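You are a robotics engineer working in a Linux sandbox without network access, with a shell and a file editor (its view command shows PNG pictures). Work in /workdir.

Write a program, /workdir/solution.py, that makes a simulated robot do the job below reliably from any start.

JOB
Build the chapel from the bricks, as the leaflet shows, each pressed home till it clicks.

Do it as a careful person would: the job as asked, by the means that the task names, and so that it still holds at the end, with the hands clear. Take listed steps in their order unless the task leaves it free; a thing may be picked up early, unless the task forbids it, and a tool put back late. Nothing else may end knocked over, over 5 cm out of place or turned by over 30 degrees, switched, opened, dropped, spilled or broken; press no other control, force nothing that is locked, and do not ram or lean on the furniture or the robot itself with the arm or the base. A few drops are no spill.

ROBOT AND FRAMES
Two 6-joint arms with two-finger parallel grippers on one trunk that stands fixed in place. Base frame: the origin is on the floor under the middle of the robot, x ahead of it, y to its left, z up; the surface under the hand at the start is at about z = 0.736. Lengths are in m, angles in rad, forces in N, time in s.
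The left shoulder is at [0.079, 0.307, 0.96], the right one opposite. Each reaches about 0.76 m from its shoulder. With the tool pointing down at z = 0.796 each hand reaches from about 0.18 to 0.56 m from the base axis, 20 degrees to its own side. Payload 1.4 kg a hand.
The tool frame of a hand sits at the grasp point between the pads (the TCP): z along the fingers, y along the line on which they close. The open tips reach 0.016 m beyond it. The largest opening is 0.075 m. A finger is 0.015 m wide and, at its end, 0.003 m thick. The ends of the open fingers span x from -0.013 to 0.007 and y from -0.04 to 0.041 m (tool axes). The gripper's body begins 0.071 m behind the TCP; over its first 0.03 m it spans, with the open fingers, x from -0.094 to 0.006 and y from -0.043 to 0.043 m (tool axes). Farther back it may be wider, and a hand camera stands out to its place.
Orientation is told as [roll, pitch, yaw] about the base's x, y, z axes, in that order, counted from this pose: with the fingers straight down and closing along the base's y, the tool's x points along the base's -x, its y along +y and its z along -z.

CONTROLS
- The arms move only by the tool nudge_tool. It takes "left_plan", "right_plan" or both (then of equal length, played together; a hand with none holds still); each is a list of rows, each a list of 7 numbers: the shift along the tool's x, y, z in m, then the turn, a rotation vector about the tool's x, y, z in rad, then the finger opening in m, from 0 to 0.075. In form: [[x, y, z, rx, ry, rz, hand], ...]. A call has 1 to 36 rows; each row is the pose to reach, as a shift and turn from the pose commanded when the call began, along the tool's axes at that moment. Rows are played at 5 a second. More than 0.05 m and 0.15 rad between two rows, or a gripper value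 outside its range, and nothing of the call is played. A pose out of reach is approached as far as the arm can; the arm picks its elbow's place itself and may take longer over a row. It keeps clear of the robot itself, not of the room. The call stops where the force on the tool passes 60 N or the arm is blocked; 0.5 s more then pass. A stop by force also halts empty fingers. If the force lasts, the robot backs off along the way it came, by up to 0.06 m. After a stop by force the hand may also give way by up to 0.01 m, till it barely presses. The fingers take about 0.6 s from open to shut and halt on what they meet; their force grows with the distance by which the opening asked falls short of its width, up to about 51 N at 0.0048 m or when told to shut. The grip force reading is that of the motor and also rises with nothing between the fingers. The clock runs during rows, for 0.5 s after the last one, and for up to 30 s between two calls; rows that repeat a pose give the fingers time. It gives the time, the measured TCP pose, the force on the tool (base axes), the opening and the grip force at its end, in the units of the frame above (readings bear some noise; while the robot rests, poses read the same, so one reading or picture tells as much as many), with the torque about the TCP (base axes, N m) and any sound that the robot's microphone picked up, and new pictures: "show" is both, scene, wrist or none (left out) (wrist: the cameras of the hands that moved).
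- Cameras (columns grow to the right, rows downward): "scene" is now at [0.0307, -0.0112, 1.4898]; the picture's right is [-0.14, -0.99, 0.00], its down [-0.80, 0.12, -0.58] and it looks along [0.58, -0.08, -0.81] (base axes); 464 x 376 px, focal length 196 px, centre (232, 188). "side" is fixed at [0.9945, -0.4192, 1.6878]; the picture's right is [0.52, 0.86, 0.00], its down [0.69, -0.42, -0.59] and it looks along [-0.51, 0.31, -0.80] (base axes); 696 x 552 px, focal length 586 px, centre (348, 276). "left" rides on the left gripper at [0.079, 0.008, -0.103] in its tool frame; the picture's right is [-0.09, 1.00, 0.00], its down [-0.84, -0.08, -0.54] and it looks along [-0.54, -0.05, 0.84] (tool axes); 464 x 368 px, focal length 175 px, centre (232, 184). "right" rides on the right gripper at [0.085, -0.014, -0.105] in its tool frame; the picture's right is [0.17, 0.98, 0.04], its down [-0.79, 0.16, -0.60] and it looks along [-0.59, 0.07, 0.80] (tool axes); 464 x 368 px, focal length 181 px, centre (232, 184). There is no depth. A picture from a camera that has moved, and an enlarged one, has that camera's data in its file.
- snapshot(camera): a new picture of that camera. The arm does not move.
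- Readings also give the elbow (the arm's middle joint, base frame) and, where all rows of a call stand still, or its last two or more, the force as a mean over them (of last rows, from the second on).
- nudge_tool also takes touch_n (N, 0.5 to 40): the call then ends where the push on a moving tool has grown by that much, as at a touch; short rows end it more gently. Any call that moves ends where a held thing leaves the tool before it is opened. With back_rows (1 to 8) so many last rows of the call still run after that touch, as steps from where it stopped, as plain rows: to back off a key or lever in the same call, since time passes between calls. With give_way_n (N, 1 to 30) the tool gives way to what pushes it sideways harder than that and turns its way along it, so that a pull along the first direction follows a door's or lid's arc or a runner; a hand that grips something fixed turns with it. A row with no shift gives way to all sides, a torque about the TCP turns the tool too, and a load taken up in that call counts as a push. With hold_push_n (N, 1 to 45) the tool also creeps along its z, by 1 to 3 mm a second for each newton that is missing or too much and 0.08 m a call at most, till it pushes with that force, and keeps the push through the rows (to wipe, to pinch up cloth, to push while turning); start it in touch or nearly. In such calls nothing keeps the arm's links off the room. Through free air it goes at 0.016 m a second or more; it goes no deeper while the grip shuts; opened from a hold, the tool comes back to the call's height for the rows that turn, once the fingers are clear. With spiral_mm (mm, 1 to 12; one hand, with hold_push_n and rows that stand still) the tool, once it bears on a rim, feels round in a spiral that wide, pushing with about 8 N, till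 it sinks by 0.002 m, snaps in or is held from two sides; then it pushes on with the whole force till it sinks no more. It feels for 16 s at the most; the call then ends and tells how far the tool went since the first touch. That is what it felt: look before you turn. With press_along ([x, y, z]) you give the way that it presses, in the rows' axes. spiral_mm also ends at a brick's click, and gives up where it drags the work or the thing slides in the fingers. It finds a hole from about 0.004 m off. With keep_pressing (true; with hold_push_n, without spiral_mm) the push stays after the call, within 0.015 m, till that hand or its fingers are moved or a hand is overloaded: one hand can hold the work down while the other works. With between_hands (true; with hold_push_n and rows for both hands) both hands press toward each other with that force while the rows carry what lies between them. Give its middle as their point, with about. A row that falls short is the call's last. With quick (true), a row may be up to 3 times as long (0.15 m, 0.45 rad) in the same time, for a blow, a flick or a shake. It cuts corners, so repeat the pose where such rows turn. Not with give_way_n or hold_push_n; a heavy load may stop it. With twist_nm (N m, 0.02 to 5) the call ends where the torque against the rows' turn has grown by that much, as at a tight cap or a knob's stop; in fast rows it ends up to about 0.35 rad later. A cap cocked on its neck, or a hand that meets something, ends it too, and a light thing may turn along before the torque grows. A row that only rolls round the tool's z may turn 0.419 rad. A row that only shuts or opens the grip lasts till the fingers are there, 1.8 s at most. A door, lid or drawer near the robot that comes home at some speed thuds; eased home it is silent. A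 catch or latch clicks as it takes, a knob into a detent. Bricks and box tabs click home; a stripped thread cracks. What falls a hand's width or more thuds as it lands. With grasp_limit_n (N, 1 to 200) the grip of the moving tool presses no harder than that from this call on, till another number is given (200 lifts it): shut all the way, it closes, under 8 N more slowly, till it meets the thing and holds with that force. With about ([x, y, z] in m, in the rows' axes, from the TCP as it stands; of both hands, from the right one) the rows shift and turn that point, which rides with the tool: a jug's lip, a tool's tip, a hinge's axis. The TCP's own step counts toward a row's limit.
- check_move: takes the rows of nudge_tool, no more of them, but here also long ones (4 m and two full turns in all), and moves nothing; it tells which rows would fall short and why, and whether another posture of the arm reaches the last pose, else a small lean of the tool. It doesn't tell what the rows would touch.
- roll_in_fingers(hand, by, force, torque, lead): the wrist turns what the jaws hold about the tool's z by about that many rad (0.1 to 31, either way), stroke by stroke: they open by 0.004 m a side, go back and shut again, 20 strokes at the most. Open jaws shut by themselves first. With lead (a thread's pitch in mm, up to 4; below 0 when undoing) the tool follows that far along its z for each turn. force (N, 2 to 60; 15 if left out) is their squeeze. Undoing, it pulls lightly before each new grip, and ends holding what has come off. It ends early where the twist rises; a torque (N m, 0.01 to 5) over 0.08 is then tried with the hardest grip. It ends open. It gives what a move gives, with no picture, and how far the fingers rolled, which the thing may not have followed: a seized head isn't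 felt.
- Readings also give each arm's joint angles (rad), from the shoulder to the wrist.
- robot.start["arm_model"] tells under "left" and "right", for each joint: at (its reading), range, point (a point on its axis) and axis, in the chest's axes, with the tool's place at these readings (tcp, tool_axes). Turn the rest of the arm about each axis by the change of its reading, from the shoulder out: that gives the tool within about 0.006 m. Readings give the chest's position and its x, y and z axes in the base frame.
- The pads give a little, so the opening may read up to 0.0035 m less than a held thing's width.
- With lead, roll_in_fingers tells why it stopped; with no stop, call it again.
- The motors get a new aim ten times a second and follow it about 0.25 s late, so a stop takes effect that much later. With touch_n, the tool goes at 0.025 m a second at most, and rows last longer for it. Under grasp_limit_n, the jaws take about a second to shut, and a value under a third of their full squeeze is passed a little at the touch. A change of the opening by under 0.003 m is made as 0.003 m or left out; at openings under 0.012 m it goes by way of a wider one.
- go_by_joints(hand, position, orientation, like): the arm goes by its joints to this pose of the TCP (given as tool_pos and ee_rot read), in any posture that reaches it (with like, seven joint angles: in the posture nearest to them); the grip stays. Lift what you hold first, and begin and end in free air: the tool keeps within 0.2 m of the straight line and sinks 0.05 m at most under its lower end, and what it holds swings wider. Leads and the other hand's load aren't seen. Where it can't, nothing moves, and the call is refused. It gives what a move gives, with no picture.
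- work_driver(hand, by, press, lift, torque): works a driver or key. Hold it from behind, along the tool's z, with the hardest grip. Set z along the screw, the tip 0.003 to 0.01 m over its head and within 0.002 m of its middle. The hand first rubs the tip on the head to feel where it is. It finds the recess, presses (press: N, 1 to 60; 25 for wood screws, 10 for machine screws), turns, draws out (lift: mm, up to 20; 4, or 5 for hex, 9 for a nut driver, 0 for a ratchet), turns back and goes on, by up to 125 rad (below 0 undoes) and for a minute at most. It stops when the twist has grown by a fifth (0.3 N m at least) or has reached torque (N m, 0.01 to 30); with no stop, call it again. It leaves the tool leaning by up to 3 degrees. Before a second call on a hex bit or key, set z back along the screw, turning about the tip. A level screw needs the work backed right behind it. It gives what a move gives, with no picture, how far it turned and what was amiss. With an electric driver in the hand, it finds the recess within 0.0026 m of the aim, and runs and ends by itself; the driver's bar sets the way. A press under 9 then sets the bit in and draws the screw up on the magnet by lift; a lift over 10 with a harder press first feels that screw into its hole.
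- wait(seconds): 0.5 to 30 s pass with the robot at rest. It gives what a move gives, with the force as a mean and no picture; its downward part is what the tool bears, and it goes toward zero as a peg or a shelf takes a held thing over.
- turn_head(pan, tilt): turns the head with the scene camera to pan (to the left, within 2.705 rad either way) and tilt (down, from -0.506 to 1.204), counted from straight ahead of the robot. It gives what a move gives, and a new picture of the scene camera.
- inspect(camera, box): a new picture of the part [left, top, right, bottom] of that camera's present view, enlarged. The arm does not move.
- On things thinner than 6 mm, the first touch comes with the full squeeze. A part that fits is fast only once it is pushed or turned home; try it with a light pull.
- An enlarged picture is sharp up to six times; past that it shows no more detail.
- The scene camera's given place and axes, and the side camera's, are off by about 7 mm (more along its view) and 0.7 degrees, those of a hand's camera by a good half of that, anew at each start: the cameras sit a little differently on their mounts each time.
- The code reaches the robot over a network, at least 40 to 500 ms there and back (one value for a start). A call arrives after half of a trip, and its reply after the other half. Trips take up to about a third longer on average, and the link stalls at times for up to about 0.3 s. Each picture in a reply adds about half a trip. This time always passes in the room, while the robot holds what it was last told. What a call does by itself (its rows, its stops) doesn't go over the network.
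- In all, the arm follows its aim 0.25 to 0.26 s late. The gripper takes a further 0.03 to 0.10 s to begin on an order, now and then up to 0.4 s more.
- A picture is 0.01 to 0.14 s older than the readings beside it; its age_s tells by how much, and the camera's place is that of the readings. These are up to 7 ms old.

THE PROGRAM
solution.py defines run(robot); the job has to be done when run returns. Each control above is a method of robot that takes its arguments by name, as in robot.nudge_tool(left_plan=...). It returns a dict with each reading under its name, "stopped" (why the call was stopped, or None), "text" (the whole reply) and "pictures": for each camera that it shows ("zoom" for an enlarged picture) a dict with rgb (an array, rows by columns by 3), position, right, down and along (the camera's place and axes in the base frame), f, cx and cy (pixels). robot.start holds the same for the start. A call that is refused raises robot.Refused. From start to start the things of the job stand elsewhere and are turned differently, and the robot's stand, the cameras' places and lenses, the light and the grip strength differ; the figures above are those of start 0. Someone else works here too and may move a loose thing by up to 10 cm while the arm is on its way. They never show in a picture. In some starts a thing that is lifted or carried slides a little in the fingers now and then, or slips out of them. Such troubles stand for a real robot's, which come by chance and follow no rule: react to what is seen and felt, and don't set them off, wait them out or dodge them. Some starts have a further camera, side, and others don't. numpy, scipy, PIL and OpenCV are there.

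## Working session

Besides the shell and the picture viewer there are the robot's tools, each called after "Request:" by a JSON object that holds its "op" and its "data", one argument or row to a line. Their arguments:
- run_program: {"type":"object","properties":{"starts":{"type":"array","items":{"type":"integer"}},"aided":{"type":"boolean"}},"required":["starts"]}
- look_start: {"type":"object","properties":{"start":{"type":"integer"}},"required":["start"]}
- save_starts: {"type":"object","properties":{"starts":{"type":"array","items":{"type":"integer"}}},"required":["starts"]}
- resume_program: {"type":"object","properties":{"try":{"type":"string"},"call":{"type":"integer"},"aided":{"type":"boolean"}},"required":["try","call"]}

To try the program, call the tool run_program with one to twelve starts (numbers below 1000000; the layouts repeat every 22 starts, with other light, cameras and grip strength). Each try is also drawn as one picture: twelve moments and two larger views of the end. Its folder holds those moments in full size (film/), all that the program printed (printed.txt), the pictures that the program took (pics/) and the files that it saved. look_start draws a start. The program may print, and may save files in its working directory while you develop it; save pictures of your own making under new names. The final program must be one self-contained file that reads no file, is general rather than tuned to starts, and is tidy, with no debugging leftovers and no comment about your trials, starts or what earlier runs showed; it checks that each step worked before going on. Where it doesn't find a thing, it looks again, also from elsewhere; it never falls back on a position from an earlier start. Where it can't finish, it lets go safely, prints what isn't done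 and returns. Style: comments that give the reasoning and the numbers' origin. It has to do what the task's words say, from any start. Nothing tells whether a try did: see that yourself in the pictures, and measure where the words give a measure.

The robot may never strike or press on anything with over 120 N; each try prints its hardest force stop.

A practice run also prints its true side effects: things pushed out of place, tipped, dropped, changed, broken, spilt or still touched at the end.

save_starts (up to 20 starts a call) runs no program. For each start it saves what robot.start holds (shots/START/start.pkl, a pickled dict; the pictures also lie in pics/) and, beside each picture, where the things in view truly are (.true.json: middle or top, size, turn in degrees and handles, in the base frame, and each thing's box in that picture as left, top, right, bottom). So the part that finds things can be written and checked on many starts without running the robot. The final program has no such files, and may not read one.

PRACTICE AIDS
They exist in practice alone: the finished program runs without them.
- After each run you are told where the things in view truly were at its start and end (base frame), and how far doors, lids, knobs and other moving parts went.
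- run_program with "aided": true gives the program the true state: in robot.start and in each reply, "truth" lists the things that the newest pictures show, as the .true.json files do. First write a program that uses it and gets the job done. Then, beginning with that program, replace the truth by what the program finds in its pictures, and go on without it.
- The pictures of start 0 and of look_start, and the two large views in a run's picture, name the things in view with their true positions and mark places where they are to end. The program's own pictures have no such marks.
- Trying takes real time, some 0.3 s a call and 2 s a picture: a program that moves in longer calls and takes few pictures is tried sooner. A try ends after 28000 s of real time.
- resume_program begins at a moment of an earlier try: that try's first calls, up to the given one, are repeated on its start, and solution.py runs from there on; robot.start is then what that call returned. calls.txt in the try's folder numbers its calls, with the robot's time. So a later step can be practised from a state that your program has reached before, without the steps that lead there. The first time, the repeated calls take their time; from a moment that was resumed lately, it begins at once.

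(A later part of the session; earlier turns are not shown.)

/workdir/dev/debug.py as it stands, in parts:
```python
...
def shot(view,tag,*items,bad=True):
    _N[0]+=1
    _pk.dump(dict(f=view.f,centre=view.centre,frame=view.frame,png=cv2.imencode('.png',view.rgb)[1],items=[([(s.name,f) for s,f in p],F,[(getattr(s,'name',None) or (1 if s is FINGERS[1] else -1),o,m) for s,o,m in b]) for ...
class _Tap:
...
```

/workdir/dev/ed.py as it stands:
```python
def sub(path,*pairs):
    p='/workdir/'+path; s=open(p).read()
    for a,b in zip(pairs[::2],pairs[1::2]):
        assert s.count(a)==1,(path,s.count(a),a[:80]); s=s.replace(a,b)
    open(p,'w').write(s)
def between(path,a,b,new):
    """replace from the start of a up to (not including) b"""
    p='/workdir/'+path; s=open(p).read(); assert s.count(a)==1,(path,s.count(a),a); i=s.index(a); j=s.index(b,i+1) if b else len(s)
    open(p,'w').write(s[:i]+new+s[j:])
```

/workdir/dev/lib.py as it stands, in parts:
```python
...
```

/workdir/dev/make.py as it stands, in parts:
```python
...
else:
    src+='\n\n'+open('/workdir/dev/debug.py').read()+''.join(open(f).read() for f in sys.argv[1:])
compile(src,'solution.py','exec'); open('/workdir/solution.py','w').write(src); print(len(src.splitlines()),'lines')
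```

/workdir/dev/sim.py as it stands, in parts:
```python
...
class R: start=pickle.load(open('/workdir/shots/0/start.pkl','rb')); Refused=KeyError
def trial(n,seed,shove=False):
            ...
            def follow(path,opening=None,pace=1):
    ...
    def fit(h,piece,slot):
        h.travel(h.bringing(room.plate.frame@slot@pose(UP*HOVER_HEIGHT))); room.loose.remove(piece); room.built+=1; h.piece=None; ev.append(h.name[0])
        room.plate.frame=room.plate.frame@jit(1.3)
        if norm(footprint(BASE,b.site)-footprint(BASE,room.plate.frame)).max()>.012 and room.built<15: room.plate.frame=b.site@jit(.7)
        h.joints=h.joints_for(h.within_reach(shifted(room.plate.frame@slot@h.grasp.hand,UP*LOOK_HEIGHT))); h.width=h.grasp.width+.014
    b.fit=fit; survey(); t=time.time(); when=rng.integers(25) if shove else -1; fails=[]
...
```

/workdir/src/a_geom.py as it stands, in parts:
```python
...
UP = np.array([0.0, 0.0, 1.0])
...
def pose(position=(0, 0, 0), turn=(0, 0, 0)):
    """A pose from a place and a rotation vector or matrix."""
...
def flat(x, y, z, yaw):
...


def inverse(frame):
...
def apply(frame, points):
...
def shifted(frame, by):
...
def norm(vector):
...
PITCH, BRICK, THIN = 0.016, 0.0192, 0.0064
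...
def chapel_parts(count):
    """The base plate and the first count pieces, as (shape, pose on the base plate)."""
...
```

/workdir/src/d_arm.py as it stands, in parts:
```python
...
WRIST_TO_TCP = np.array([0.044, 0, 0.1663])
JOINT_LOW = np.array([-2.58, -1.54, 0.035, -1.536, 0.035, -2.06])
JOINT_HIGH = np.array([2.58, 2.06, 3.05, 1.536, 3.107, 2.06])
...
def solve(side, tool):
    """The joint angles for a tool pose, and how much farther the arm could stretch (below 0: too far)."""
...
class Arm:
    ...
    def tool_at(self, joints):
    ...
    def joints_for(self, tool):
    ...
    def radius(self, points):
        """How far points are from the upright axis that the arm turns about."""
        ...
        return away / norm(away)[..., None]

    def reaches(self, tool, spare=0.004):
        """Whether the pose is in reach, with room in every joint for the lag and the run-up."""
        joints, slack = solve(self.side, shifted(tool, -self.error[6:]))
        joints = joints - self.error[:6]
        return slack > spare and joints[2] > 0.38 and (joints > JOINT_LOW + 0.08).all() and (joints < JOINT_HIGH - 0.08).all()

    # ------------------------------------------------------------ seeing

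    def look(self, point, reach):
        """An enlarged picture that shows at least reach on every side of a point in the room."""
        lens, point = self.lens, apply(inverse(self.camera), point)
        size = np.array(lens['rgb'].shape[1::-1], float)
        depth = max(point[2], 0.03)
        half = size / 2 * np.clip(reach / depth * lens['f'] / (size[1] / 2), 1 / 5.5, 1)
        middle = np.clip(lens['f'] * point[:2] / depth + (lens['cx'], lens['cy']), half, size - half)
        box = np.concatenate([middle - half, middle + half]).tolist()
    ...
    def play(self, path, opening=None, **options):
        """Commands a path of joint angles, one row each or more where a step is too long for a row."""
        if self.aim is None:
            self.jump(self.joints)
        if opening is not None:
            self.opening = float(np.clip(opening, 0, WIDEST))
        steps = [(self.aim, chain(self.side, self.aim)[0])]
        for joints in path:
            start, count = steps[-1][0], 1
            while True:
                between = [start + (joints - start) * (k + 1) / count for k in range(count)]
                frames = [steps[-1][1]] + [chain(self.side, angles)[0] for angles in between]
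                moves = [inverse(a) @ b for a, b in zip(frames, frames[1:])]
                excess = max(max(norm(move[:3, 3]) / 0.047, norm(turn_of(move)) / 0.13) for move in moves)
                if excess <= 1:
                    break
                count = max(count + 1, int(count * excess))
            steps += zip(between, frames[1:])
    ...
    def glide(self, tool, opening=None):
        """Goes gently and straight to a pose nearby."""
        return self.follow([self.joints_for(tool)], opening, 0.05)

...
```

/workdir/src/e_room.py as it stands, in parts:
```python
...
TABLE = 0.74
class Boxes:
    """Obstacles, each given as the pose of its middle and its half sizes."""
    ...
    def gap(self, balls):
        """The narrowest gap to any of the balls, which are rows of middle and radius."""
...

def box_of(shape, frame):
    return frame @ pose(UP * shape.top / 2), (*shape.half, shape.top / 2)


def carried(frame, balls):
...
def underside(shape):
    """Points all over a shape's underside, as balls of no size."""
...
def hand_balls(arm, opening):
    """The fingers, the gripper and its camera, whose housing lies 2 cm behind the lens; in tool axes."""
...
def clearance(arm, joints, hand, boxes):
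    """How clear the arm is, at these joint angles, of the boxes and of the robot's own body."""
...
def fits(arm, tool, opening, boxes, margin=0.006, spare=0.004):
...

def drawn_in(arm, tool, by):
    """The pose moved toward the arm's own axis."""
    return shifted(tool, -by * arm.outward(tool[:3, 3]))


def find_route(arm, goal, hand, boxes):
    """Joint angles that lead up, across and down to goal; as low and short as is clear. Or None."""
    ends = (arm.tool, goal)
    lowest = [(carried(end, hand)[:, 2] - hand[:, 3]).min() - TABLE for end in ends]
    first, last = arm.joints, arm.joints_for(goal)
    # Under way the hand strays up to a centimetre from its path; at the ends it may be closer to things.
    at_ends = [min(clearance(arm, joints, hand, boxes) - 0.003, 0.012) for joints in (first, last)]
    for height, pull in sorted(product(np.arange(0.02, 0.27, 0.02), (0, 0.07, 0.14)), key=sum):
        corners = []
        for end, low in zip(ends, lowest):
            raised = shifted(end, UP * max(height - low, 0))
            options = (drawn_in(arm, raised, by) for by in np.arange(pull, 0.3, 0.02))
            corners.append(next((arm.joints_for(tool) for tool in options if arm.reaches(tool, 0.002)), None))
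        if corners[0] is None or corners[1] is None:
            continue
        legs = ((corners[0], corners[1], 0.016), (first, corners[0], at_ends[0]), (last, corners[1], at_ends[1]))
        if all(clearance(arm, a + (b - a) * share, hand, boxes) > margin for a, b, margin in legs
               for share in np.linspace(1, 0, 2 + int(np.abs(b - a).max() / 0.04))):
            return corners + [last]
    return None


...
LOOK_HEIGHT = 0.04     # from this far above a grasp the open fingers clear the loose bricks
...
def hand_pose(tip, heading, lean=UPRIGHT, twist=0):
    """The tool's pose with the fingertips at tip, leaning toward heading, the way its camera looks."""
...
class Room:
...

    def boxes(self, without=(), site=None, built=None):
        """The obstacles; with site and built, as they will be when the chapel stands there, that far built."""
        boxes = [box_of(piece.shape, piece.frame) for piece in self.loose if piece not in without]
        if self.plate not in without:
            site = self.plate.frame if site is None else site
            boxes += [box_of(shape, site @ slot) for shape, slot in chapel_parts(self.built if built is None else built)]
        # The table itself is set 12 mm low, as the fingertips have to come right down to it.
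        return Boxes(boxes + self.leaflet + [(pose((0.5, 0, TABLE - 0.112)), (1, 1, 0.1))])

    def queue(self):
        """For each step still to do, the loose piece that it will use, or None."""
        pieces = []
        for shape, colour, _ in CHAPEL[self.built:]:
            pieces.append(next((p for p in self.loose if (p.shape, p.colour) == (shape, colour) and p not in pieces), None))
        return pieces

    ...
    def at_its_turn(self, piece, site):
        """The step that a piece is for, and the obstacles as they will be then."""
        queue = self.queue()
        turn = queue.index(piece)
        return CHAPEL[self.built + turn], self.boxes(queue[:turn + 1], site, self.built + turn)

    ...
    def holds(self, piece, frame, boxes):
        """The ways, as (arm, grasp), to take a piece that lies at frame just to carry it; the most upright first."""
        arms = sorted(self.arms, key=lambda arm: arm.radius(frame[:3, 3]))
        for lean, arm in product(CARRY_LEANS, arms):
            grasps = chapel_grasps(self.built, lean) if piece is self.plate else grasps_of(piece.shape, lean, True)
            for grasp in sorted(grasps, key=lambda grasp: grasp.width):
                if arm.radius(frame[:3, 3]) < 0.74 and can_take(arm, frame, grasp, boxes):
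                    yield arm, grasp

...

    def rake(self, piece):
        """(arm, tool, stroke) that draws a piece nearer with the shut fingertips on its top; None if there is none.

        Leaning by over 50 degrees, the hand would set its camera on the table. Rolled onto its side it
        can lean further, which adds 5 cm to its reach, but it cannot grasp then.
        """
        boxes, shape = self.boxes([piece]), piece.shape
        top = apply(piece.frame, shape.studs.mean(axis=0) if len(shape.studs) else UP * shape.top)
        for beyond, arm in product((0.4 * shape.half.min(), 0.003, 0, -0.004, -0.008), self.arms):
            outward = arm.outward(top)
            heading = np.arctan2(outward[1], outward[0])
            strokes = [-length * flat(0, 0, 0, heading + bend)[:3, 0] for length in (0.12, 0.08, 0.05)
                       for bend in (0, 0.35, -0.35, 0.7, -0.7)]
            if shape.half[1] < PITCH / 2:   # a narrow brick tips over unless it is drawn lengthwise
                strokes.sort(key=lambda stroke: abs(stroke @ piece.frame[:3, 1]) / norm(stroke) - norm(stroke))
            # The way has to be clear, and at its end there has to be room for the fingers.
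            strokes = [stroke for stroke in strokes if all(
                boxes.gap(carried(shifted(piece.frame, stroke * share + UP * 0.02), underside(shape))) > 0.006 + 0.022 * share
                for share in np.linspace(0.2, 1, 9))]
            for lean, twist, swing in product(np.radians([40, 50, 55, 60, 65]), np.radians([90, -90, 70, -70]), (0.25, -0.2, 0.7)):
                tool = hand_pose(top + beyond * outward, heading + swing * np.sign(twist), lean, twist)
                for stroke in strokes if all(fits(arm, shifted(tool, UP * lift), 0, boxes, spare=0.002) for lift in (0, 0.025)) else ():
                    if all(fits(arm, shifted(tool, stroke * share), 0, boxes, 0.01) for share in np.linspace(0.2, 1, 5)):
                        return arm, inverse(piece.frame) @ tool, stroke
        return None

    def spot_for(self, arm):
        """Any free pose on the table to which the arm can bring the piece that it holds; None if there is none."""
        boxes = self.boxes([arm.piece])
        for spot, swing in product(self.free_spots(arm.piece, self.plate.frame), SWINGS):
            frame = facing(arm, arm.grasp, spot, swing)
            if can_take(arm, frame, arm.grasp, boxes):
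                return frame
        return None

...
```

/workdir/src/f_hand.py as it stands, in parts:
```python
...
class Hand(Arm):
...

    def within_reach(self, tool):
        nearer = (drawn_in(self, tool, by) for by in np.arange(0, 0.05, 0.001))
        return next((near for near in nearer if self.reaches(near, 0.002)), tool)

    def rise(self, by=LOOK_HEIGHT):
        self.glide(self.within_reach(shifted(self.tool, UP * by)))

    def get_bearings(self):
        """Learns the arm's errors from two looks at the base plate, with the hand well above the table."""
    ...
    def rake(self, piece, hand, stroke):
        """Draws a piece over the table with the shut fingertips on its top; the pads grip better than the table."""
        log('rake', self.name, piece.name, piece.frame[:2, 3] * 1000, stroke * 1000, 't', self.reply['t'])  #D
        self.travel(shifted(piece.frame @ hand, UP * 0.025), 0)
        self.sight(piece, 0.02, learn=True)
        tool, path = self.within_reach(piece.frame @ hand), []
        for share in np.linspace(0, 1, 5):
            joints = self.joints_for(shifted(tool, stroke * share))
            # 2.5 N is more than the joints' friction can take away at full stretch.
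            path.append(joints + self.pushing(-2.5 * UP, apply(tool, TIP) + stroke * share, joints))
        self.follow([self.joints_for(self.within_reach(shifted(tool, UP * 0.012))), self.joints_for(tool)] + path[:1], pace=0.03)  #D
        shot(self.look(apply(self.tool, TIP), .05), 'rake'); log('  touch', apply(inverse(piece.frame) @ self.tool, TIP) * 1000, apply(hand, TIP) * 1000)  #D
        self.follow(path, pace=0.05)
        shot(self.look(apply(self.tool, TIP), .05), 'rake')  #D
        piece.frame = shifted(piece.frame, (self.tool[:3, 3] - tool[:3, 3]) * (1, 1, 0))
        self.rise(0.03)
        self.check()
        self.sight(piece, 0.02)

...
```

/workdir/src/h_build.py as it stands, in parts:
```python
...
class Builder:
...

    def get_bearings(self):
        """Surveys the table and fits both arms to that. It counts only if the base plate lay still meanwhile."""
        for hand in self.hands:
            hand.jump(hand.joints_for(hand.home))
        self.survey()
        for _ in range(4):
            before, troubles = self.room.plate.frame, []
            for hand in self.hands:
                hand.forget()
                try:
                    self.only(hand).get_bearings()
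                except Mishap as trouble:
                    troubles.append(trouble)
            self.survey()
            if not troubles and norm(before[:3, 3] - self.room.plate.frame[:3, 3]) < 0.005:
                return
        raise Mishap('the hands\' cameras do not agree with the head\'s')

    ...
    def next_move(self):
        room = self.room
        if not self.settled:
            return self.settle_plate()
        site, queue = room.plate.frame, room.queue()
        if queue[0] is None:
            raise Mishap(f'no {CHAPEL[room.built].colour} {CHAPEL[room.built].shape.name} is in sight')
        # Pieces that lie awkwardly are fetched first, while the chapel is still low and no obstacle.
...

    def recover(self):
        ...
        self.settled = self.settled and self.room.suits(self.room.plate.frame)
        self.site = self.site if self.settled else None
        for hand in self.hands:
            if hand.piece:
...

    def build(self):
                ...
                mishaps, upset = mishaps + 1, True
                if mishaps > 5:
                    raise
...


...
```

View /workdir/tmp/a.png

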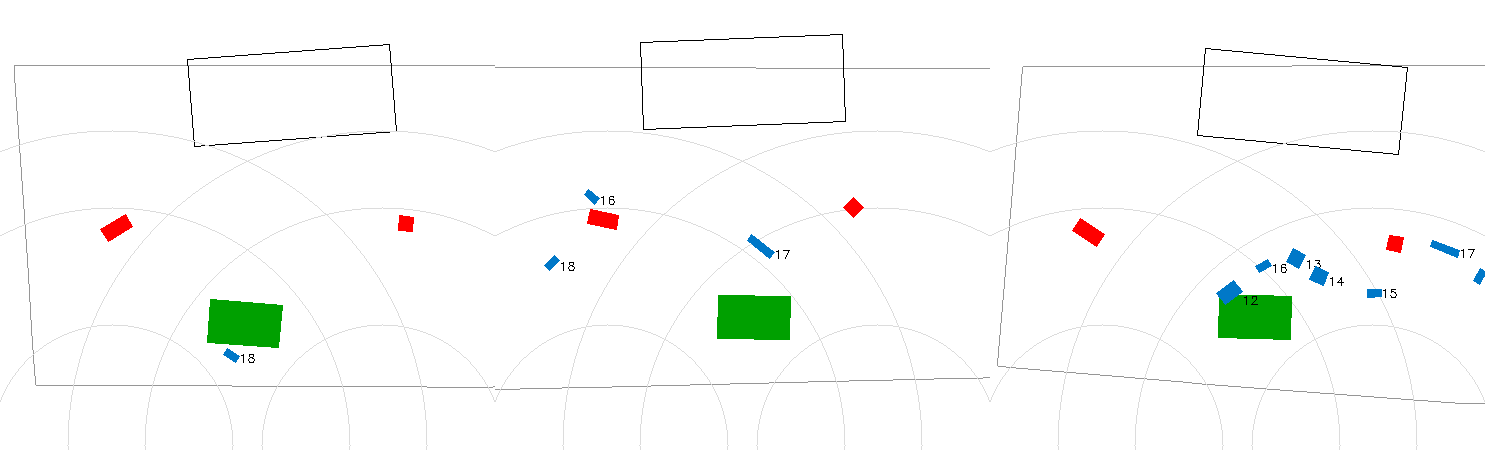

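```bash
cd /workdir; python3 - <<'E'
import sys; sys.path.insert(0,'dev')
from ed import *
between('src/e_room.py',"    def boxes(self, without=(), site=None, built=None):","    def queue(self):",
'''    def boxes(self, without=(), site=None, ahead=0):
        """The obstacles; with site and ahead, as they will be so many steps on, with the chapel standing about there."""
        boxes = [box_of(piece.shape, piece.frame) for piece in self.loose if piece not in without]
        if self.plate not in without:
            site = self.plate.frame if site is None else site
            boxes += [box_of(shape, site @ slot, 0.004 * min(ahead, 4)) for shape, slot in chapel_parts(self.built + ahead)]
        # The table itself is set 12 mm low, as the fingertips have to come right down to it.
        return Boxes(boxes + self.leaflet + [(pose((0.5, 0, TABLE - 0.112)), (1, 1, 0.1))])

''')
sub('src/e_room.py',"self.boxes(queue[:turn + 1], site, self.built + turn)","self.boxes(queue[:turn + 1], site, turn)",
"""def box_of(shape, frame):
    return frame @ pose(UP * shape.top / 2), (*shape.half, shape.top / 2)""","""def box_of(shape, frame, wider=0):
    return frame @ pose(UP * shape.top / 2), (*shape.half + wider, shape.top / 2)""",
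"""            for grasp in sorted(grasps, key=lambda grasp: grasp.width):
""","""            grasps.sort(key=lambda grasp: grasp.width)
            for grasp in grasps + [grasp._replace(opening=grasp.width + 0.01) for grasp in grasps]:
""")
between('src/e_room.py',"    def rake(self, piece):","    def spot_for(self, arm):",
'''    def strokes(self, piece, arm):
        """Straight shifts over the table that bring a piece nearer or into the open; the best first."""
        others = Boxes([box_of(other.shape, other.frame) for other in self.loose + [self.plate] if other is not piece] + self.leaflet)
        points, inward, ranked = carried(piece.frame, underside(piece.shape)), -arm.outward(piece.frame[:3, 3]), []
        for length, bend in product((0.05, 0.08, 0.12), np.radians(np.arange(-120, 121, 20))):
            stroke = length * flat(0, 0, 0, bend)[:3, :3] @ inward
            gaps = [others.gap(points + (*stroke * share, 0)) for share in np.linspace(0, 1, 11)]
            end = piece.frame[:3, 3] + stroke
            if min(gaps) >= min(gaps[0], 0.012) and gaps[-1] > 0.025 and cv2.pointPolygonTest(self.outline, tuple(end[:2]), True) > 0.06:
                # A narrow brick tips over unless it is drawn lengthwise.
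                tipping = abs(stroke @ piece.frame[:3, 1]) * (piece.shape.half[1] < PITCH / 2)
                ranked.append((max(arm.radius(end), 0.6) - min(gaps[-1], 0.05) + 0.2 * length + 0.7 * tipping, stroke))
        return [stroke for _, stroke in sorted(ranked, key=lambda entry: entry[0])]

    def rake(self, piece):
        """(arm, hand, stroke) that draws a piece along with the shut fingertips on its top; None if there is none.

        Leaning by over 50 degrees, the hand would set its camera on the table. Rolled onto its side it
        can lean further, which adds 5 cm to its reach, but it cannot grasp then.
        """
        boxes, shape = self.boxes([piece]), piece.shape
        top = apply(piece.frame, shape.studs.mean(axis=0) if len(shape.studs) else UP * shape.top)
        options = [(arm, stroke) for arm in self.arms if arm.radius(top) < 0.79 for stroke in self.strokes(piece, arm)[:4]]
        # Pressed beyond its middle, the piece is less apt to tip toward the robot.
        for beyond, (arm, stroke) in product((0.4 * shape.half.min(), 0, -0.005, -0.01), options):
            outward = arm.outward(top)
            for lean, twist, swing in product(np.radians([40, 50, 55, 60, 65]), np.radians([90, -90, 70, -70]), (0.25, -0.2, 0.7)):
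                tool = hand_pose(top + beyond * outward, np.arctan2(outward[1], outward[0]) + swing * np.sign(twist), lean, twist)
                shifts = [0.025 * UP] + [stroke * share for share in np.linspace(0, 1, 6)]
                if all(fits(arm, shifted(tool, by), 0, boxes, 0.008, spare=0.002) for by in shifts):
                    return arm, inverse(piece.frame) @ tool, stroke
        return None

''')
sub('src/h_build.py',"""        self.site = self.site if self.settled else None
""","""        if not self.settled:
            self.site = None
        elif norm(self.site[:3, 3] - self.room.plate.frame[:3, 3]) > 0.03:
            self.site = self.room.plate.frame
""")
E
(python3 dev/sim.py n "range(1,7)" "range(22)" > tmp/o1 2>&1 & python3 dev/sim.py s "range(5,10)" "range(22)" > tmp/o2 2>&1; wait); cat tmp/o1; echo; cat tmp/o2
```

```text
11 5 18 dnXPddddddRdRdrrlrlrlrrrlrrrllll {'the base plate cannot be taken'} 5s
19 5 12 PdddddrrrrrlrrllllXX {'the left arm finds no clear way', 'rec the left arm finds no clear way'} 3s

8 5 18 ddPddddddRdR!dddrrllrXPdrrrrlrllrrrrr {'the blue 2x3 brick is out of reach'} 7s
11 5 18 dnXPdddddddRdRdrrl?rlrlrrrlrrrllll {'the base plate cannot be taken'} 5s
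```

```bash
cd /workdir; cat > tmp/r3.py <<'E'
import sys; sys.path.insert(0,'dev')
from sim import *
b,ev,f,t=trial(19,5); h=b.hands[0]; hb=hand_balls(h,h.width); bx=b.room.boxes([h.piece])
print(h.piece and h.piece.name,h.joints,h.tool[:3,3],h.error,h.reaches(h.tool,.002),clearance(h,h.joints,hb,bx))
for up in (0,.02,.05,.1): print(up,h.joints_for(shifted(h.tool,UP*up)))
E
python3 tmp/r3.py
```

```text
None [-0.8761  0.6602  1.0595  1.5158  1.3463 -1.9946] [ 0.325  -0.0273  0.9472] [-0.0054 -0.0045 -0.0073  0.0314 -0.0083 -0.0356 -0.0044 -0.0005 -0.0024] False 0.10319352392804988
0 [-0.8761  0.6602  1.0595  1.5158  1.3463 -1.9946]
0.02 [-0.8761  0.6765  0.9524  1.6067  1.3463 -1.9946]
0.05 [-0.8761  0.7314  0.7353  1.7689  1.3463 -1.9946]
0.1 [-0.8761  0.8922  0.2474  2.096   1.3463 -1.9946]
```

```bash
cd /workdir; python3 - <<'E'
import sys; sys.path.insert(0,'dev')
from ed import *
sub('src/d_arm.py',"""    # ------------------------------------------------------------ seeing
""",'''    def joints_near(self, tool, inward=0.0):
        """Joint angles for a pose, drawn toward the arm's axis by inward or as far as it takes to reach it."""
        for _ in range(20):
            joints, slack = solve(self.side, shifted(tool, -self.error[6:] - inward * self.outward(tool[:3, 3])))
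            if slack > 0.002:
                break
            inward += 0.0025 - slack
        return np.clip(joints - self.error[:6], JOINT_LOW + 0.05, JOINT_HIGH - 0.05)

    # ------------------------------------------------------------ seeing
''',
"""        for joints in path:
            start, count = steps[-1][0], 1
""","""        for joints in np.clip(path, JOINT_LOW, JOINT_HIGH):
            start, count = steps[-1][0], 1
""",
"JOINT_LOW = np.array([-2.58, -1.54, 0.035, -1.536, 0.035, -2.06])","JOINT_LOW = np.array([-2.58, -1.54, 0.3, -1.536, 0.035, -2.06])   # the elbow is straight at 0.24",
"slack > spare and joints[2] > 0.38 and (joints","slack > spare and (joints",
"return self.follow([self.joints_for(tool)], opening, 0.05)","return self.follow([self.joints_near(tool)], opening, 0.05)")
between('src/e_room.py',"def drawn_in(arm, tool, by):","def find_route","")
between('src/e_room.py',"        corners = []\n","        legs = (","""        corners = [arm.joints_near(shifted(end, UP * max(height - low, 0)), pull) for end, low in zip(ends, lowest)]
""")
between('src/f_hand.py',"    def within_reach(self, tool):","    def get_bearings(self):","""    def rise(self, by=LOOK_HEIGHT):
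        self.glide(shifted(self.tool, UP * by))

""")
sub('src/f_hand.py',"tool, path = self.within_reach(piece.frame @ hand), []","tool, path = self.tool_at(self.joints_near(piece.frame @ hand)), []",
"joints = self.joints_for(shifted(tool, stroke * share))","joints = self.joints_near(shifted(tool, stroke * share))",
"self.joints_for(self.within_reach(shifted(tool, UP * 0.012)))","self.joints_near(shifted(tool, UP * 0.012))")
sub('dev/sim.py',"h.joints_for(h.within_reach(shifted(room.plate.frame@slot@h.grasp.hand,UP*LOOK_HEIGHT)))","h.joints_near(shifted(room.plate.frame@slot@h.grasp.hand,UP*LOOK_HEIGHT))")
sub('src/h_build.py',"if mishaps > 5:","if mishaps > 6:")
sub('dev/debug.py',"png=cv2.imencode('.png',view.rgb)[1]","png=cv2.imencode('.png',view.rgb,[cv2.IMWRITE_PNG_COMPRESSION,3])[1]")
E
python3 dev/sim.py n "[5]" "[19,16,11]" v; python3 dev/make.py; rm -rf runs/019* runs/021*/s*.pkl; free -m | head -2
```

```text
19 5 18 Pdddddrrrrrlrrllllrrrlrr  3s
16 5 18 PddddddRdRdrrlrlrrlrrllrrrrrr  4s
11 5 18 dnXPddddddRdRdrrlrlrlrrrlrrrllll {'the base plate cannot be taken'} 6s
2031 lines
               total        used        free      shared  buff/cache   available
Mem:            3984         347        3257          13         600        3637
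```

Request:
{"op": "run_program", "data": {
  "starts": [5,8,11,16,17,29,32,36],
  "aided": true
}}

```text
start 5: the program ran to its end; ended at 370 s after 250 calls; force stops 0; side effects: none; picture: runs/023_start5/film.png
truly, at the start (base frame, m): green base plate middle [0.462, -0.058, 0.753], turned 164.0 degrees; beige two-by-two building tile middle [0.455, 0.034, 0.751], turned -145.0 degrees; brown two-by-two brick middle [0.341, -0.004, 0.759], turned -136.0 degrees; grey two-by-three brick middle [0.536, 0.115, 0.759], turned 81.0 degrees; grey two-by-three brick middle [0.369, 0.111, 0.759], turned 58.0 degrees; blue two-by-three brick middle [0.44, 0.32, 0.759], turned -65.0 degrees; brown two-by-two brick middle [0.679, -0.088, 0.759], turned -72.0 degrees; purple two-by-three brick middle [0.585, -0.125, 0.759], turned -157.0 degrees; white two-by-four brick middle [0.49, -0.451, 0.759], turned 180.0 degrees; white two-by-four brick middle [0.343, 0.396, 0.759], turned -169.0 degrees; red two-by-three sloped brick middle [0.344, -0.175, 0.759], turned -10.0 degrees; white two-by-two brick middle [0.683, -0.196, 0.759], turned -74.0 degrees; red two-by-three sloped brick middle [0.492, 0.189, 0.759], turned -165.0 degrees; light blue two-by-two brick middle [0.539, -0.202, 0.759], turned -153.0 degrees; red two-by-two building plate middle [0.453, -0.214, 0.753], turned 48.0 degrees; yellow one-by-two brick middle [0.711, 0.412, 0.759], turned 48.0 degrees
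truly, at the end (base frame, m): green base plate middle [0.343, -0.025, 0.753], turned 90.0 degrees; beige two-by-two building tile middle [0.455, 0.034, 0.751], turned -145.0 degrees; brown two-by-two brick middle [0.383, 0.223, 0.759], turned 166.0 degrees; grey two-by-three brick middle [0.536, 0.115, 0.759], turned 81.0 degrees; grey two-by-three brick middle [0.369, 0.111, 0.759], turned 58.0 degrees; blue two-by-three brick middle [0.44, 0.32, 0.759], turned -65.0 degrees; brown two-by-two brick middle [0.488, -0.114, 0.759], turned -66.0 degrees; purple two-by-three brick middle [0.503, -0.318, 0.759], turned 177.0 degrees; white two-by-four brick middle [0.49, -0.451, 0.759], turned 180.0 degrees; white two-by-four brick middle [0.343, 0.396, 0.759], turned -169.0 degrees; red two-by-three sloped brick middle [0.344, -0.175, 0.759], turned -10.0 degrees; white two-by-two brick middle [0.411, -0.298, 0.759], turned -90.0 degrees; red two-by-three sloped brick middle [0.485, 0.196, 0.759], turned -124.0 degrees; light blue two-by-two brick middle [0.539, -0.202, 0.759], turned -153.0 degrees; red two-by-two building plate middle [0.453, -0.214, 0.753], turned 48.0 degrees; yellow one-by-two brick middle [0.703, 0.417, 0.759], turned 42.0 degrees
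Looking again: the brown 2x2 brick is not where it was seen
Looking again: the red 2x3 sloped brick slipped out of the left hand
Looking again: the left hand does not settle on the yellow 1x2 brick
Looking again: the yellow 1x4 brick is not where it was seen
Looking again: the yellow 1x4 brick is not where it was seen
Looking again: the yellow 1x4 brick is not where it was seen
Looking again: the yellow 1x4 brick is not where it was seen
Stopped: the yellow 1x4 brick is not where it was seen

start 8: the program ran to its end; ended at 1524 s after 1002 calls; force stops 0; side effects: none; picture: runs/023_start8/film.png
truly, at the start (base frame, m): green base plate middle [0.536, -0.143, 0.746], turned 99.0 degrees; beige two-by-two building tile middle [0.438, -0.557, 0.744], turned 35.0 degrees; brown two-by-two brick middle [0.526, -0.32, 0.753], turned -56.0 degrees; grey two-by-three brick middle [0.488, 0.279, 0.753], turned -113.0 degrees; grey two-by-three brick middle [0.781, 0.226, 0.753], turned -56.0 degrees; blue two-by-three brick middle [0.396, -0.48, 0.753], turned -67.0 degrees; brown two-by-two brick middle [0.272, -0.27, 0.753], turned 165.0 degrees; purple two-by-three brick middle [0.709, -0.443, 0.753], turned 27.0 degrees; white two-by-four brick middle [0.659, -0.19, 0.753], turned -166.0 degrees; white two-by-four brick middle [0.319, -0.049, 0.753], turned -171.0 degrees; red two-by-three sloped brick middle [0.623, -0.026, 0.753], turned -86.0 degrees; white two-by-two brick middle [0.471, 0.17, 0.753], turned -59.0 degrees; red two-by-three sloped brick middle [0.536, 0.32, 0.753], turned 155.0 degrees; light blue two-by-two brick middle [0.331, 0.011, 0.753], turned -168.0 degrees; red two-by-two building plate middle [0.646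, -0.091, 0.746], turned -110.0 degrees; yellow one-by-two brick middle [0.591, -0.543, 0.753], turned 90.0 degrees
truly, at the end (base frame, m): green base plate middle [0.347, 0.023, 0.746], turned 90.0 degrees; beige two-by-two building tile middle [0.331, 0.023, 0.751], turned -180.0 degrees; brown two-by-two brick middle [0.363, 0.023, 0.778], turned 0.0 degrees; grey two-by-three brick middle [0.363, 0.063, 0.759], turned 90.0 degrees; grey two-by-three brick middle [0.363, -0.017, 0.759], turned 90.0 degrees; blue two-by-three brick middle [0.363, 0.063, 0.778], turned 90.0 degrees; brown two-by-two brick middle [0.363, 0.023, 0.759], turned -180.0 degrees; purple two-by-three brick middle [0.363, -0.017, 0.778], turned 90.0 degrees; white two-by-four brick middle [0.363, -0.009, 0.798], turned -90.0 degrees; white two-by-four brick middle [0.363, 0.055, 0.797], turned 90.0 degrees; red two-by-three sloped brick middle [0.363, 0.063, 0.817], turned 90.0 degrees; white two-by-two brick middle [0.363, 0.024, 0.817], turned 0.0 degrees; red two-by-three sloped brick middle [0.363, -0.017, 0.817], turned -90.0 degrees; light blue two-by-two brick middle [0.363, 0.024, 0.836], turned -180.0 degrees; red two-by-two building plate middle [0.363, 0.024, 0.849], turned 0.0 degrees; yellow one-by-two brick middle [0.355, 0.024, 0.881], turned 91.0 degrees
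Looking again: the purple 2x3 brick is not where it was seen
Looking again: the right hand does not settle on the purple 2x3 brick
Looking again: the purple 2x3 brick is not where it was seen

start 11: the program ran to its end; ended at 422 s after 242 calls; force stops 0; side effects: none; picture: runs/023_start11/film.png
truly, at the start (base frame, m): green base plate middle [0.624, -0.023, 0.755], turned 116.0 degrees; beige two-by-two building tile middle [0.415, -0.253, 0.753], turned 74.0 degrees; brown two-by-two brick middle [0.439, -0.376, 0.761], turned -164.0 degrees; grey two-by-three brick middle [0.562, -0.529, 0.761], turned -79.0 degrees; grey two-by-three brick middle [0.308, 0.152, 0.761], turned 107.0 degrees; blue two-by-three brick middle [0.598, -0.263, 0.761], turned 83.0 degrees; brown two-by-two brick middle [0.775, 0.197, 0.761], turned 44.0 degrees; purple two-by-three brick middle [0.791, 0.293, 0.761], turned -162.0 degrees; white two-by-four brick middle [0.448, -0.134, 0.761], turned -137.0 degrees; white two-by-four brick middle [0.402, -0.003, 0.761], turned -158.0 degrees; red two-by-three sloped brick middle [0.688, -0.44, 0.761], turned -95.0 degrees; white two-by-two brick middle [0.582, -0.358, 0.761], turned 173.0 degrees; red two-by-three sloped brick middle [0.382, 0.172, 0.761], turned -170.0 degrees; light blue two-by-two brick middle [0.475, -0.23, 0.761], turned 8.0 degrees; red two-by-two building plate middle [0.68, -0.191, 0.755], turned -24.0 degrees; yellow one-by-two brick middle [0.487, 0.317, 0.761], turned 24.0 degrees
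truly, at the end (base frame, m): green base plate middle [0.704, 0.045, 0.755], turned 96.0 degrees; beige two-by-two building tile middle [0.415, -0.253, 0.753], turned 74.0 degrees; brown two-by-two brick middle [0.439, -0.376, 0.761], turned -164.0 degrees; grey two-by-three brick middle [0.562, -0.529, 0.761], turned -79.0 degrees; grey two-by-three brick middle [0.308, 0.152, 0.761], turned 107.0 degrees; blue two-by-three brick middle [0.598, -0.263, 0.761], turned 83.0 degrees; brown two-by-two brick middle [0.775, 0.197, 0.761], turned 44.0 degrees; purple two-by-three brick middle [0.791, 0.293, 0.761], turned -162.0 degrees; white two-by-four brick middle [0.448, -0.134, 0.761], turned -137.0 degrees; white two-by-four brick middle [0.486, 0.224, 0.761], turned -99.0 degrees; red two-by-three sloped brick middle [0.688, -0.44, 0.761], turned -95.0 degrees; white two-by-two brick middle [0.582, -0.358, 0.761], turned 173.0 degrees; red two-by-three sloped brick middle [0.382, 0.172, 0.761], turned -170.0 degrees; light blue two-by-two brick middle [0.475, -0.23, 0.761], turned 8.0 degrees; red two-by-two building plate middle [0.68, -0.191, 0.755], turned -24.0 degrees; yellow one-by-two brick middle [0.487, 0.317, 0.761], turned 24.0 degrees
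Looking again: the right hand does not settle on the green base plate
Looking again: the right hand does not settle on the green base plate
Looking again: the left hand does not settle on the green base plate
Looking again: the left hand does not settle on the green base plate
Looking again: the left hand does not settle on the green base plate
Looking again: the left hand does not settle on the green base plate
Looking again: there is no room to build within reach
Stopped: there is no room to build within reach

start 16: the program ran to its end; ended at 3385 s after 1960 calls; force stops 0; side effects: chapel is still touched; picture: runs/023_start16/film.png
truly, at the start (base frame, m): green base plate middle [0.344, -0.069, 0.75], turned -118.0 degrees; beige two-by-two building tile middle [0.411, -0.429, 0.748], turned 11.0 degrees; brown two-by-two brick middle [0.343, -0.379, 0.756], turned -3.0 degrees; grey two-by-three brick middle [0.522, -0.183, 0.756], turned -160.0 degrees; grey two-by-three brick middle [0.447, 0.12, 0.756], turned -123.0 degrees; blue two-by-three brick middle [0.476, 0.006, 0.756], turned -95.0 degrees; brown two-by-two brick middle [0.792, 0.353, 0.756], turned -149.0 degrees; purple two-by-three brick middle [0.548, -0.095, 0.756], turned -122.0 degrees; white two-by-four brick middle [0.335, 0.089, 0.756], turned -108.0 degrees; white two-by-four brick middle [0.661, 0.046, 0.756], turned -76.0 degrees; red two-by-three sloped brick middle [0.552, 0.088, 0.756], turned 83.0 degrees; white two-by-two brick middle [0.506, -0.283, 0.756], turned -140.0 degrees; red two-by-three sloped brick middle [0.564, 0.01, 0.756], turned 86.0 degrees; light blue two-by-two brick middle [0.476, -0.13, 0.756], turned 152.0 degrees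; red two-by-two building plate middle [0.438, -0.183, 0.75], turned 68.0 degrees; yellow one-by-two brick middle [0.603, -0.045, 0.756], turned 126.0 degrees
truly, at the end (base frame, m): green base plate middle [0.387, -0.103, 0.75], turned -94.0 degrees; beige two-by-two building tile middle [0.371, -0.102, 0.754], turned 86.0 degrees; brown two-by-two brick middle [0.403, -0.104, 0.763], turned 86.0 degrees; grey two-by-three brick middle [0.406, -0.064, 0.763], turned -94.0 degrees; grey two-by-three brick middle [0.4, -0.144, 0.763], turned 86.0 degrees; blue two-by-three brick middle [0.406, -0.064, 0.782], turned -94.0 degrees; purple two-by-three brick middle [0.4, -0.144, 0.782], turned -94.0 degrees; white two-by-four brick middle [0.405, -0.072, 0.802], turned -94.0 degrees; white two-by-four brick middle [0.4, -0.136, 0.801], turned 86.0 degrees; red two-by-three sloped brick middle [0.4, -0.06, 0.825], turned 88.0 degrees; white two-by-two brick middle [0.403, -0.104, 0.821], turned 176.0 degrees; red two-by-three sloped brick middle [0.4, -0.144, 0.82], turned -94.0 degrees; light blue two-by-two brick middle [0.403, -0.104, 0.84], turned 85.0 degrees; red two-by-two building plate middle [0.403, -0.104, 0.853], turned 85.0 degrees; yellow one-by-two brick middle [0.084, 0.189, 0.062], turned -174.0 degrees; yellow one-by-two brick middle [0.395, -0.103, 0.866], turned 85.0 degrees
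Looking again: the green base plate slipped out of the right hand
Looking again: the chapel has shifted out of reach
Looking again: the yellow 1x4 brick does not go onto its studs
Looking again: the yellow 1x4 brick does not go onto its studs
Looking again: the yellow 1x4 brick does not go onto its studs
Looking again: the yellow 1x4 brick does not go onto its studs
Looking again: the yellow 1x2 brick does not go onto its studs
Stopped: the yellow 1x2 brick does not go onto its studs

start 17: the program ran to its end; ended at 542 s after 349 calls; force stops 0; side effects: chapel is still touched; picture: runs/023_start17/film.png
truly, at the start (base frame, m): green base plate middle [0.442, -0.087, 0.746], turned -100.0 degrees; beige two-by-two building tile middle [0.605, -0.353, 0.744], turned 68.0 degrees; brown two-by-two brick middle [0.619, -0.525, 0.752], turned 11.0 degrees; grey two-by-three brick middle [0.534, -0.259, 0.752], turned -66.0 degrees; grey two-by-three brick middle [0.602, -0.019, 0.752], turned -51.0 degrees; blue two-by-three brick middle [0.297, -0.467, 0.752], turned 175.0 degrees; brown two-by-two brick middle [0.42, 0.192, 0.752], turned 4.0 degrees; purple two-by-three brick middle [0.668, 0.222, 0.752], turned 75.0 degrees; white two-by-four brick middle [0.523, 0.034, 0.752], turned -157.0 degrees; white two-by-four brick middle [0.394, 0.314, 0.752], turned -149.0 degrees; red two-by-three sloped brick middle [0.423, -0.221, 0.752], turned -89.0 degrees; white two-by-two brick middle [0.64, -0.152, 0.752], turned 1.0 degrees; red two-by-three sloped brick middle [0.364, -0.223, 0.752], turned -84.0 degrees; light blue two-by-two brick middle [0.691, 0.016, 0.752], turned -108.0 degrees; red two-by-two building plate middle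 [0.421, -0.413, 0.746], turned -132.0 degrees; yellow one-by-two brick middle [0.44, 0.13, 0.752], turned 171.0 degrees
truly, at the end (base frame, m): green base plate middle [0.098, -0.631, 0.984], turned 102.0 degrees; beige two-by-two building tile middle [0.113, -0.627, 0.989], turned 12.0 degrees; brown two-by-two brick middle [0.471, -0.504, 0.752], turned -25.0 degrees; grey two-by-three brick middle [0.534, -0.259, 0.752], turned -66.0 degrees; grey two-by-three brick middle [0.488, -0.123, 0.752], turned -67.0 degrees; blue two-by-three brick middle [0.326, -0.485, 0.752], turned -125.0 degrees; brown two-by-two brick middle [0.42, 0.192, 0.752], turned 4.0 degrees; purple two-by-three brick middle [0.503, 0.255, 0.752], turned 85.0 degrees; white two-by-four brick middle [0.486, 0.04, 0.752], turned -120.0 degrees; white two-by-four brick middle [0.394, 0.314, 0.752], turned -149.0 degrees; red two-by-three sloped brick middle [0.423, -0.221, 0.752], turned -89.0 degrees; white two-by-two brick middle [0.547, -0.184, 0.752], turned 14.0 degrees; red two-by-three sloped brick middle [0.364, -0.223, 0.752], turned -84.0 degrees; light blue two-by-two brick middle [0.33, 0.176, 0.752], turned -113.0 degrees; red two-by-two building plate middle [0.421, -0.413, 0.746], turned -132.0 degrees; yellow one-by-two brick middle [0.44, 0.13, 0.752], turned 171.0 degrees
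Looking again: the light blue 2x2 brick is not where it was seen
Looking again: the light blue 2x2 brick is not where it was seen
Looking again: the light blue 2x2 brick is not where it was seen
Looking again: the beige 2x2 tile is not where it was seen
Looking again: the base plate is not in sight
Looking again: the base plate is not in sight
Looking again: the base plate is not in sight
Stopped: the base plate is not in sight

start 29: the program ran to its end; ended at 1295 s after 916 calls; force stops 0; side effects: chapel is still touched; picture: runs/023_start29/film.png
truly, at the start (base frame, m): green base plate middle [0.498, 0.095, 0.754], turned 74.0 degrees; beige two-by-two building tile middle [0.607, 0.054, 0.752], turned 153.0 degrees; brown two-by-two brick middle [0.304, 0.082, 0.761], turned 84.0 degrees; grey two-by-three brick middle [0.283, -0.264, 0.761], turned -45.0 degrees; grey two-by-three brick middle [0.575, -0.072, 0.761], turned 58.0 degrees; blue two-by-three brick middle [0.574, -0.168, 0.761], turned 22.0 degrees; brown two-by-two brick middle [0.62, 0.343, 0.761], turned -22.0 degrees; purple two-by-three brick middle [0.25, 0.469, 0.761], turned 156.0 degrees; white two-by-four brick middle [0.368, 0.494, 0.761], turned -111.0 degrees; white two-by-four brick middle [0.707, 0.304, 0.761], turned -154.0 degrees; red two-by-three sloped brick middle [0.501, 0.249, 0.761], turned 59.0 degrees; white two-by-two brick middle [0.563, 0.418, 0.761], turned 45.0 degrees; red two-by-three sloped brick middle [0.582, -0.267, 0.761], turned 98.0 degrees; light blue two-by-two brick middle [0.467, -0.116, 0.761], turned 148.0 degrees; red two-by-two building plate middle [0.44, -0.053, 0.754], turned 55.0 degrees; yellow one-by-two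 brick middle [0.384, 0.164, 0.761], turned 113.0 degrees
truly, at the end (base frame, m): green base plate middle [0.123, 0.579, 0.923], turned -102.0 degrees; beige two-by-two building tile middle [0.138, 0.576, 0.928], turned -102.0 degrees; brown two-by-two brick middle [0.107, 0.582, 0.935], turned -102.0 degrees; grey two-by-three brick middle [0.115, 0.621, 0.936], turned -102.0 degrees; blue two-by-three brick middle [0.098, 0.543, 0.954], turned -102.0 degrees; brown two-by-two brick middle [0.106, 0.582, 0.955], turned 78.0 degrees; purple two-by-three brick middle [0.114, 0.621, 0.955], turned -102.0 degrees; white two-by-four brick middle [0.112, 0.613, 0.974], turned -102.0 degrees; white two-by-four brick middle [0.099, 0.551, 0.974], turned -102.0 degrees; red two-by-three sloped brick middle [0.113, 0.621, 0.996], turned 78.0 degrees; white two-by-two brick middle [0.105, 0.582, 0.993], turned 78.0 degrees; red two-by-three sloped brick middle [0.097, 0.543, 0.993], turned -102.0 degrees; light blue two-by-two brick middle [0.467, -0.116, 0.761], turned 148.0 degrees; red two-by-two building plate middle [0.44, -0.053, 0.754], turned 55.0 degrees; yellow one-by-two brick middle [0.384, 0.164, 0.761], turned 113.0 degrees; yellow one-by-two brick middle [0.55, 0.183, 0.761], turned 166.0 degrees
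Looking again: the red 2x3 sloped brick does not go onto its studs
Looking again: the chapel has shifted out of reach
Looking again: the base plate is not in sight
Looking again: the base plate is not in sight
Looking again: the base plate is not in sight
Looking again: the base plate is not in sight
Looking again: the base plate is not in sight
Stopped: the base plate is not in sight

start 32: the program ran to its end; ended at 1465 s after 916 calls; force stops 0; side effects: none; picture: runs/023_start32/film.png
truly, at the start (base frame, m): green base plate middle [0.457, -0.04, 0.746], turned 95.0 degrees; beige two-by-two building tile middle [0.576, -0.09, 0.744], turned -27.0 degrees; brown two-by-two brick middle [0.487, -0.418, 0.753], turned 171.0 degrees; grey two-by-three brick middle [0.559, -0.152, 0.753], turned -11.0 degrees; grey two-by-three brick middle [0.491, 0.201, 0.753], turned -124.0 degrees; blue two-by-three brick middle [0.594, 0.267, 0.753], turned -92.0 degrees; brown two-by-two brick middle [0.36, 0.111, 0.753], turned -10.0 degrees; purple two-by-three brick middle [0.37, -0.174, 0.753], turned -152.0 degrees; white two-by-four brick middle [0.462, 0.283, 0.753], turned -41.0 degrees; white two-by-four brick middle [0.338, 0.012, 0.753], turned 113.0 degrees; red two-by-three sloped brick middle [0.696, -0.13, 0.753], turned 19.0 degrees; white two-by-two brick middle [0.258, 0.186, 0.753], turned -169.0 degrees; red two-by-three sloped brick middle [0.486, -0.342, 0.753], turned 161.0 degrees; light blue two-by-two brick middle [0.4, 0.193, 0.753], turned -169.0 degrees; red two-by-two building plate middle [0.666, -0.223, 0.746], turned 40.0 degrees; yellow one-by-two brick middle [0.307, 0.345, 0.753], turned 13.0 degrees
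truly, at the end (base frame, m): green base plate middle [0.341, -0.021, 0.746], turned 86.0 degrees; beige two-by-two building tile middle [0.325, -0.02, 0.751], turned -4.0 degrees; brown two-by-two brick middle [0.357, -0.022, 0.778], turned -94.0 degrees; grey two-by-three brick middle [0.36, 0.018, 0.759], turned 86.0 degrees; grey two-by-three brick middle [0.354, -0.062, 0.759], turned 86.0 degrees; blue two-by-three brick middle [0.36, 0.018, 0.778], turned -94.0 degrees; brown two-by-two brick middle [0.357, -0.022, 0.759], turned -4.0 degrees; purple two-by-three brick middle [0.354, -0.062, 0.778], turned -94.0 degrees; white two-by-four brick middle [0.355, -0.054, 0.798], turned -94.0 degrees; white two-by-four brick middle [0.359, 0.01, 0.798], turned 86.0 degrees; red two-by-three sloped brick middle [0.354, -0.062, 0.817], turned -94.0 degrees; white two-by-two brick middle [0.357, -0.022, 0.817], turned 176.0 degrees; red two-by-three sloped brick middle [0.36, 0.018, 0.817], turned 86.0 degrees; light blue two-by-two brick middle [0.357, -0.022, 0.836], turned 86.0 degrees; red two-by-two building plate middle [0.357, -0.022, 0.849], turned -4.0 degrees; yellow one-by-two brick middle [0.349, -0.021, 0.881], turned -93.0 degrees
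Looking again: the right hand does not settle on the red 2x3 sloped brick

start 36: the program ran to its end; ended at 1394 s after 837 calls; force stops 6, the hardest at 81 N; side effects: chapel is still touched; picture: runs/023_start36/film.png
truly, at the start (base frame, m): green base plate middle [0.293, -0.137, 0.749], turned 148.0 degrees; beige two-by-two building tile middle [0.273, -0.232, 0.747], turned -152.0 degrees; brown two-by-two brick middle [0.593, 0.238, 0.756], turned 59.0 degrees; grey two-by-three brick middle [0.395, -0.217, 0.756], turned 139.0 degrees; grey two-by-three brick middle [0.324, -0.004, 0.756], turned -124.0 degrees; blue two-by-three brick middle [0.668, 0.314, 0.756], turned 44.0 degrees; brown two-by-two brick middle [0.334, 0.144, 0.756], turned 34.0 degrees; purple two-by-three brick middle [0.517, -0.14, 0.756], turned 164.0 degrees; white two-by-four brick middle [0.434, -0.097, 0.756], turned 12.0 degrees; white two-by-four brick middle [0.645, 0.119, 0.756], turned -18.0 degrees; red two-by-three sloped brick middle [0.479, -0.444, 0.756], turned 57.0 degrees; white two-by-two brick middle [0.548, -0.331, 0.756], turned 122.0 degrees; red two-by-three sloped brick middle [0.597, -0.11, 0.756], turned -61.0 degrees; light blue two-by-two brick middle [0.427, -0.019, 0.756], turned 147.0 degrees; red two-by-two building plate middle [0.59, -0.26, 0.749], turned 113.0 degrees; yellow one-by-two brick middle [0.501, 0.084, 0.756], turned -29.0 degrees
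truly, at the end (base frame, m): green base plate middle [0.42, -0.069, 0.749], turned 90.0 degrees; beige two-by-two building tile middle [0.404, -0.069, 0.754], turned 0.0 degrees; brown two-by-two brick middle [0.436, -0.069, 0.781], turned 0.0 degrees; grey two-by-three brick middle [0.436, -0.029, 0.762], turned -90.0 degrees; grey two-by-three brick middle [0.436, -0.109, 0.762], turned -90.0 degrees; blue two-by-three brick middle [0.436, -0.029, 0.782], turned -90.0 degrees; brown two-by-two brick middle [0.436, -0.069, 0.762], turned 0.0 degrees; purple two-by-three brick middle [0.436, -0.109, 0.781], turned -90.0 degrees; white two-by-four brick middle [0.436, -0.037, 0.801], turned 90.0 degrees; white two-by-four brick middle [0.436, -0.101, 0.801], turned -90.0 degrees; red two-by-three sloped brick middle [0.436, -0.109, 0.82], turned -90.0 degrees; white two-by-two brick middle [0.436, -0.069, 0.82], turned -180.0 degrees; red two-by-three sloped brick middle [0.436, -0.029, 0.82], turned 90.0 degrees; light blue two-by-two brick middle [0.436, -0.069, 0.839], turned -180.0 degrees; red two-by-two building plate middle [0.436, -0.069, 0.852], turned -90.0 degrees; yellow one-by-two brick middle [0.428, -0.069, 0.865], turned -90.0 degrees
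Looking again: the chapel is not where it was seen
Looking again: the left arm stopped: stopped in row 8 (left hand): the force on the tool passed its limit at 75 N (the readings are from after the stop); the commanded pose is now the measured one
Looking again: the left arm stopped: stopped in row 8 (left hand): the force on the tool passed its limit at 73 N (the readings are from after the stop); the commanded pose is now the measured one
Looking again: the left arm stopped: stopped in row 8 (left hand): the force on the tool passed its limit at 80 N (the readings are from after the stop); the commanded pose is now the measured one
Looking again: the left arm stopped: stopped in row 9 (left hand): the force on the tool passed its limit at 80 N (the readings are from after the stop); the commanded pose is now the measured one
Looking again: the left arm stopped: stopped in row 8 (left hand): the force on the tool passed its limit at 73 N (the readings are from after the stop); the commanded pose is now the measured one
Looking again: the left arm stopped: stopped in row 8 (left hand): the force on the tool passed its limit at 81 N (the readings are from after the stop); the commanded pose is now the measured one
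Stopped: the left arm stopped: stopped in row 8 (left hand): the force on the tool passed its limit at 81 N (the readings are from after the stop); the commanded pose is now the measured one
```

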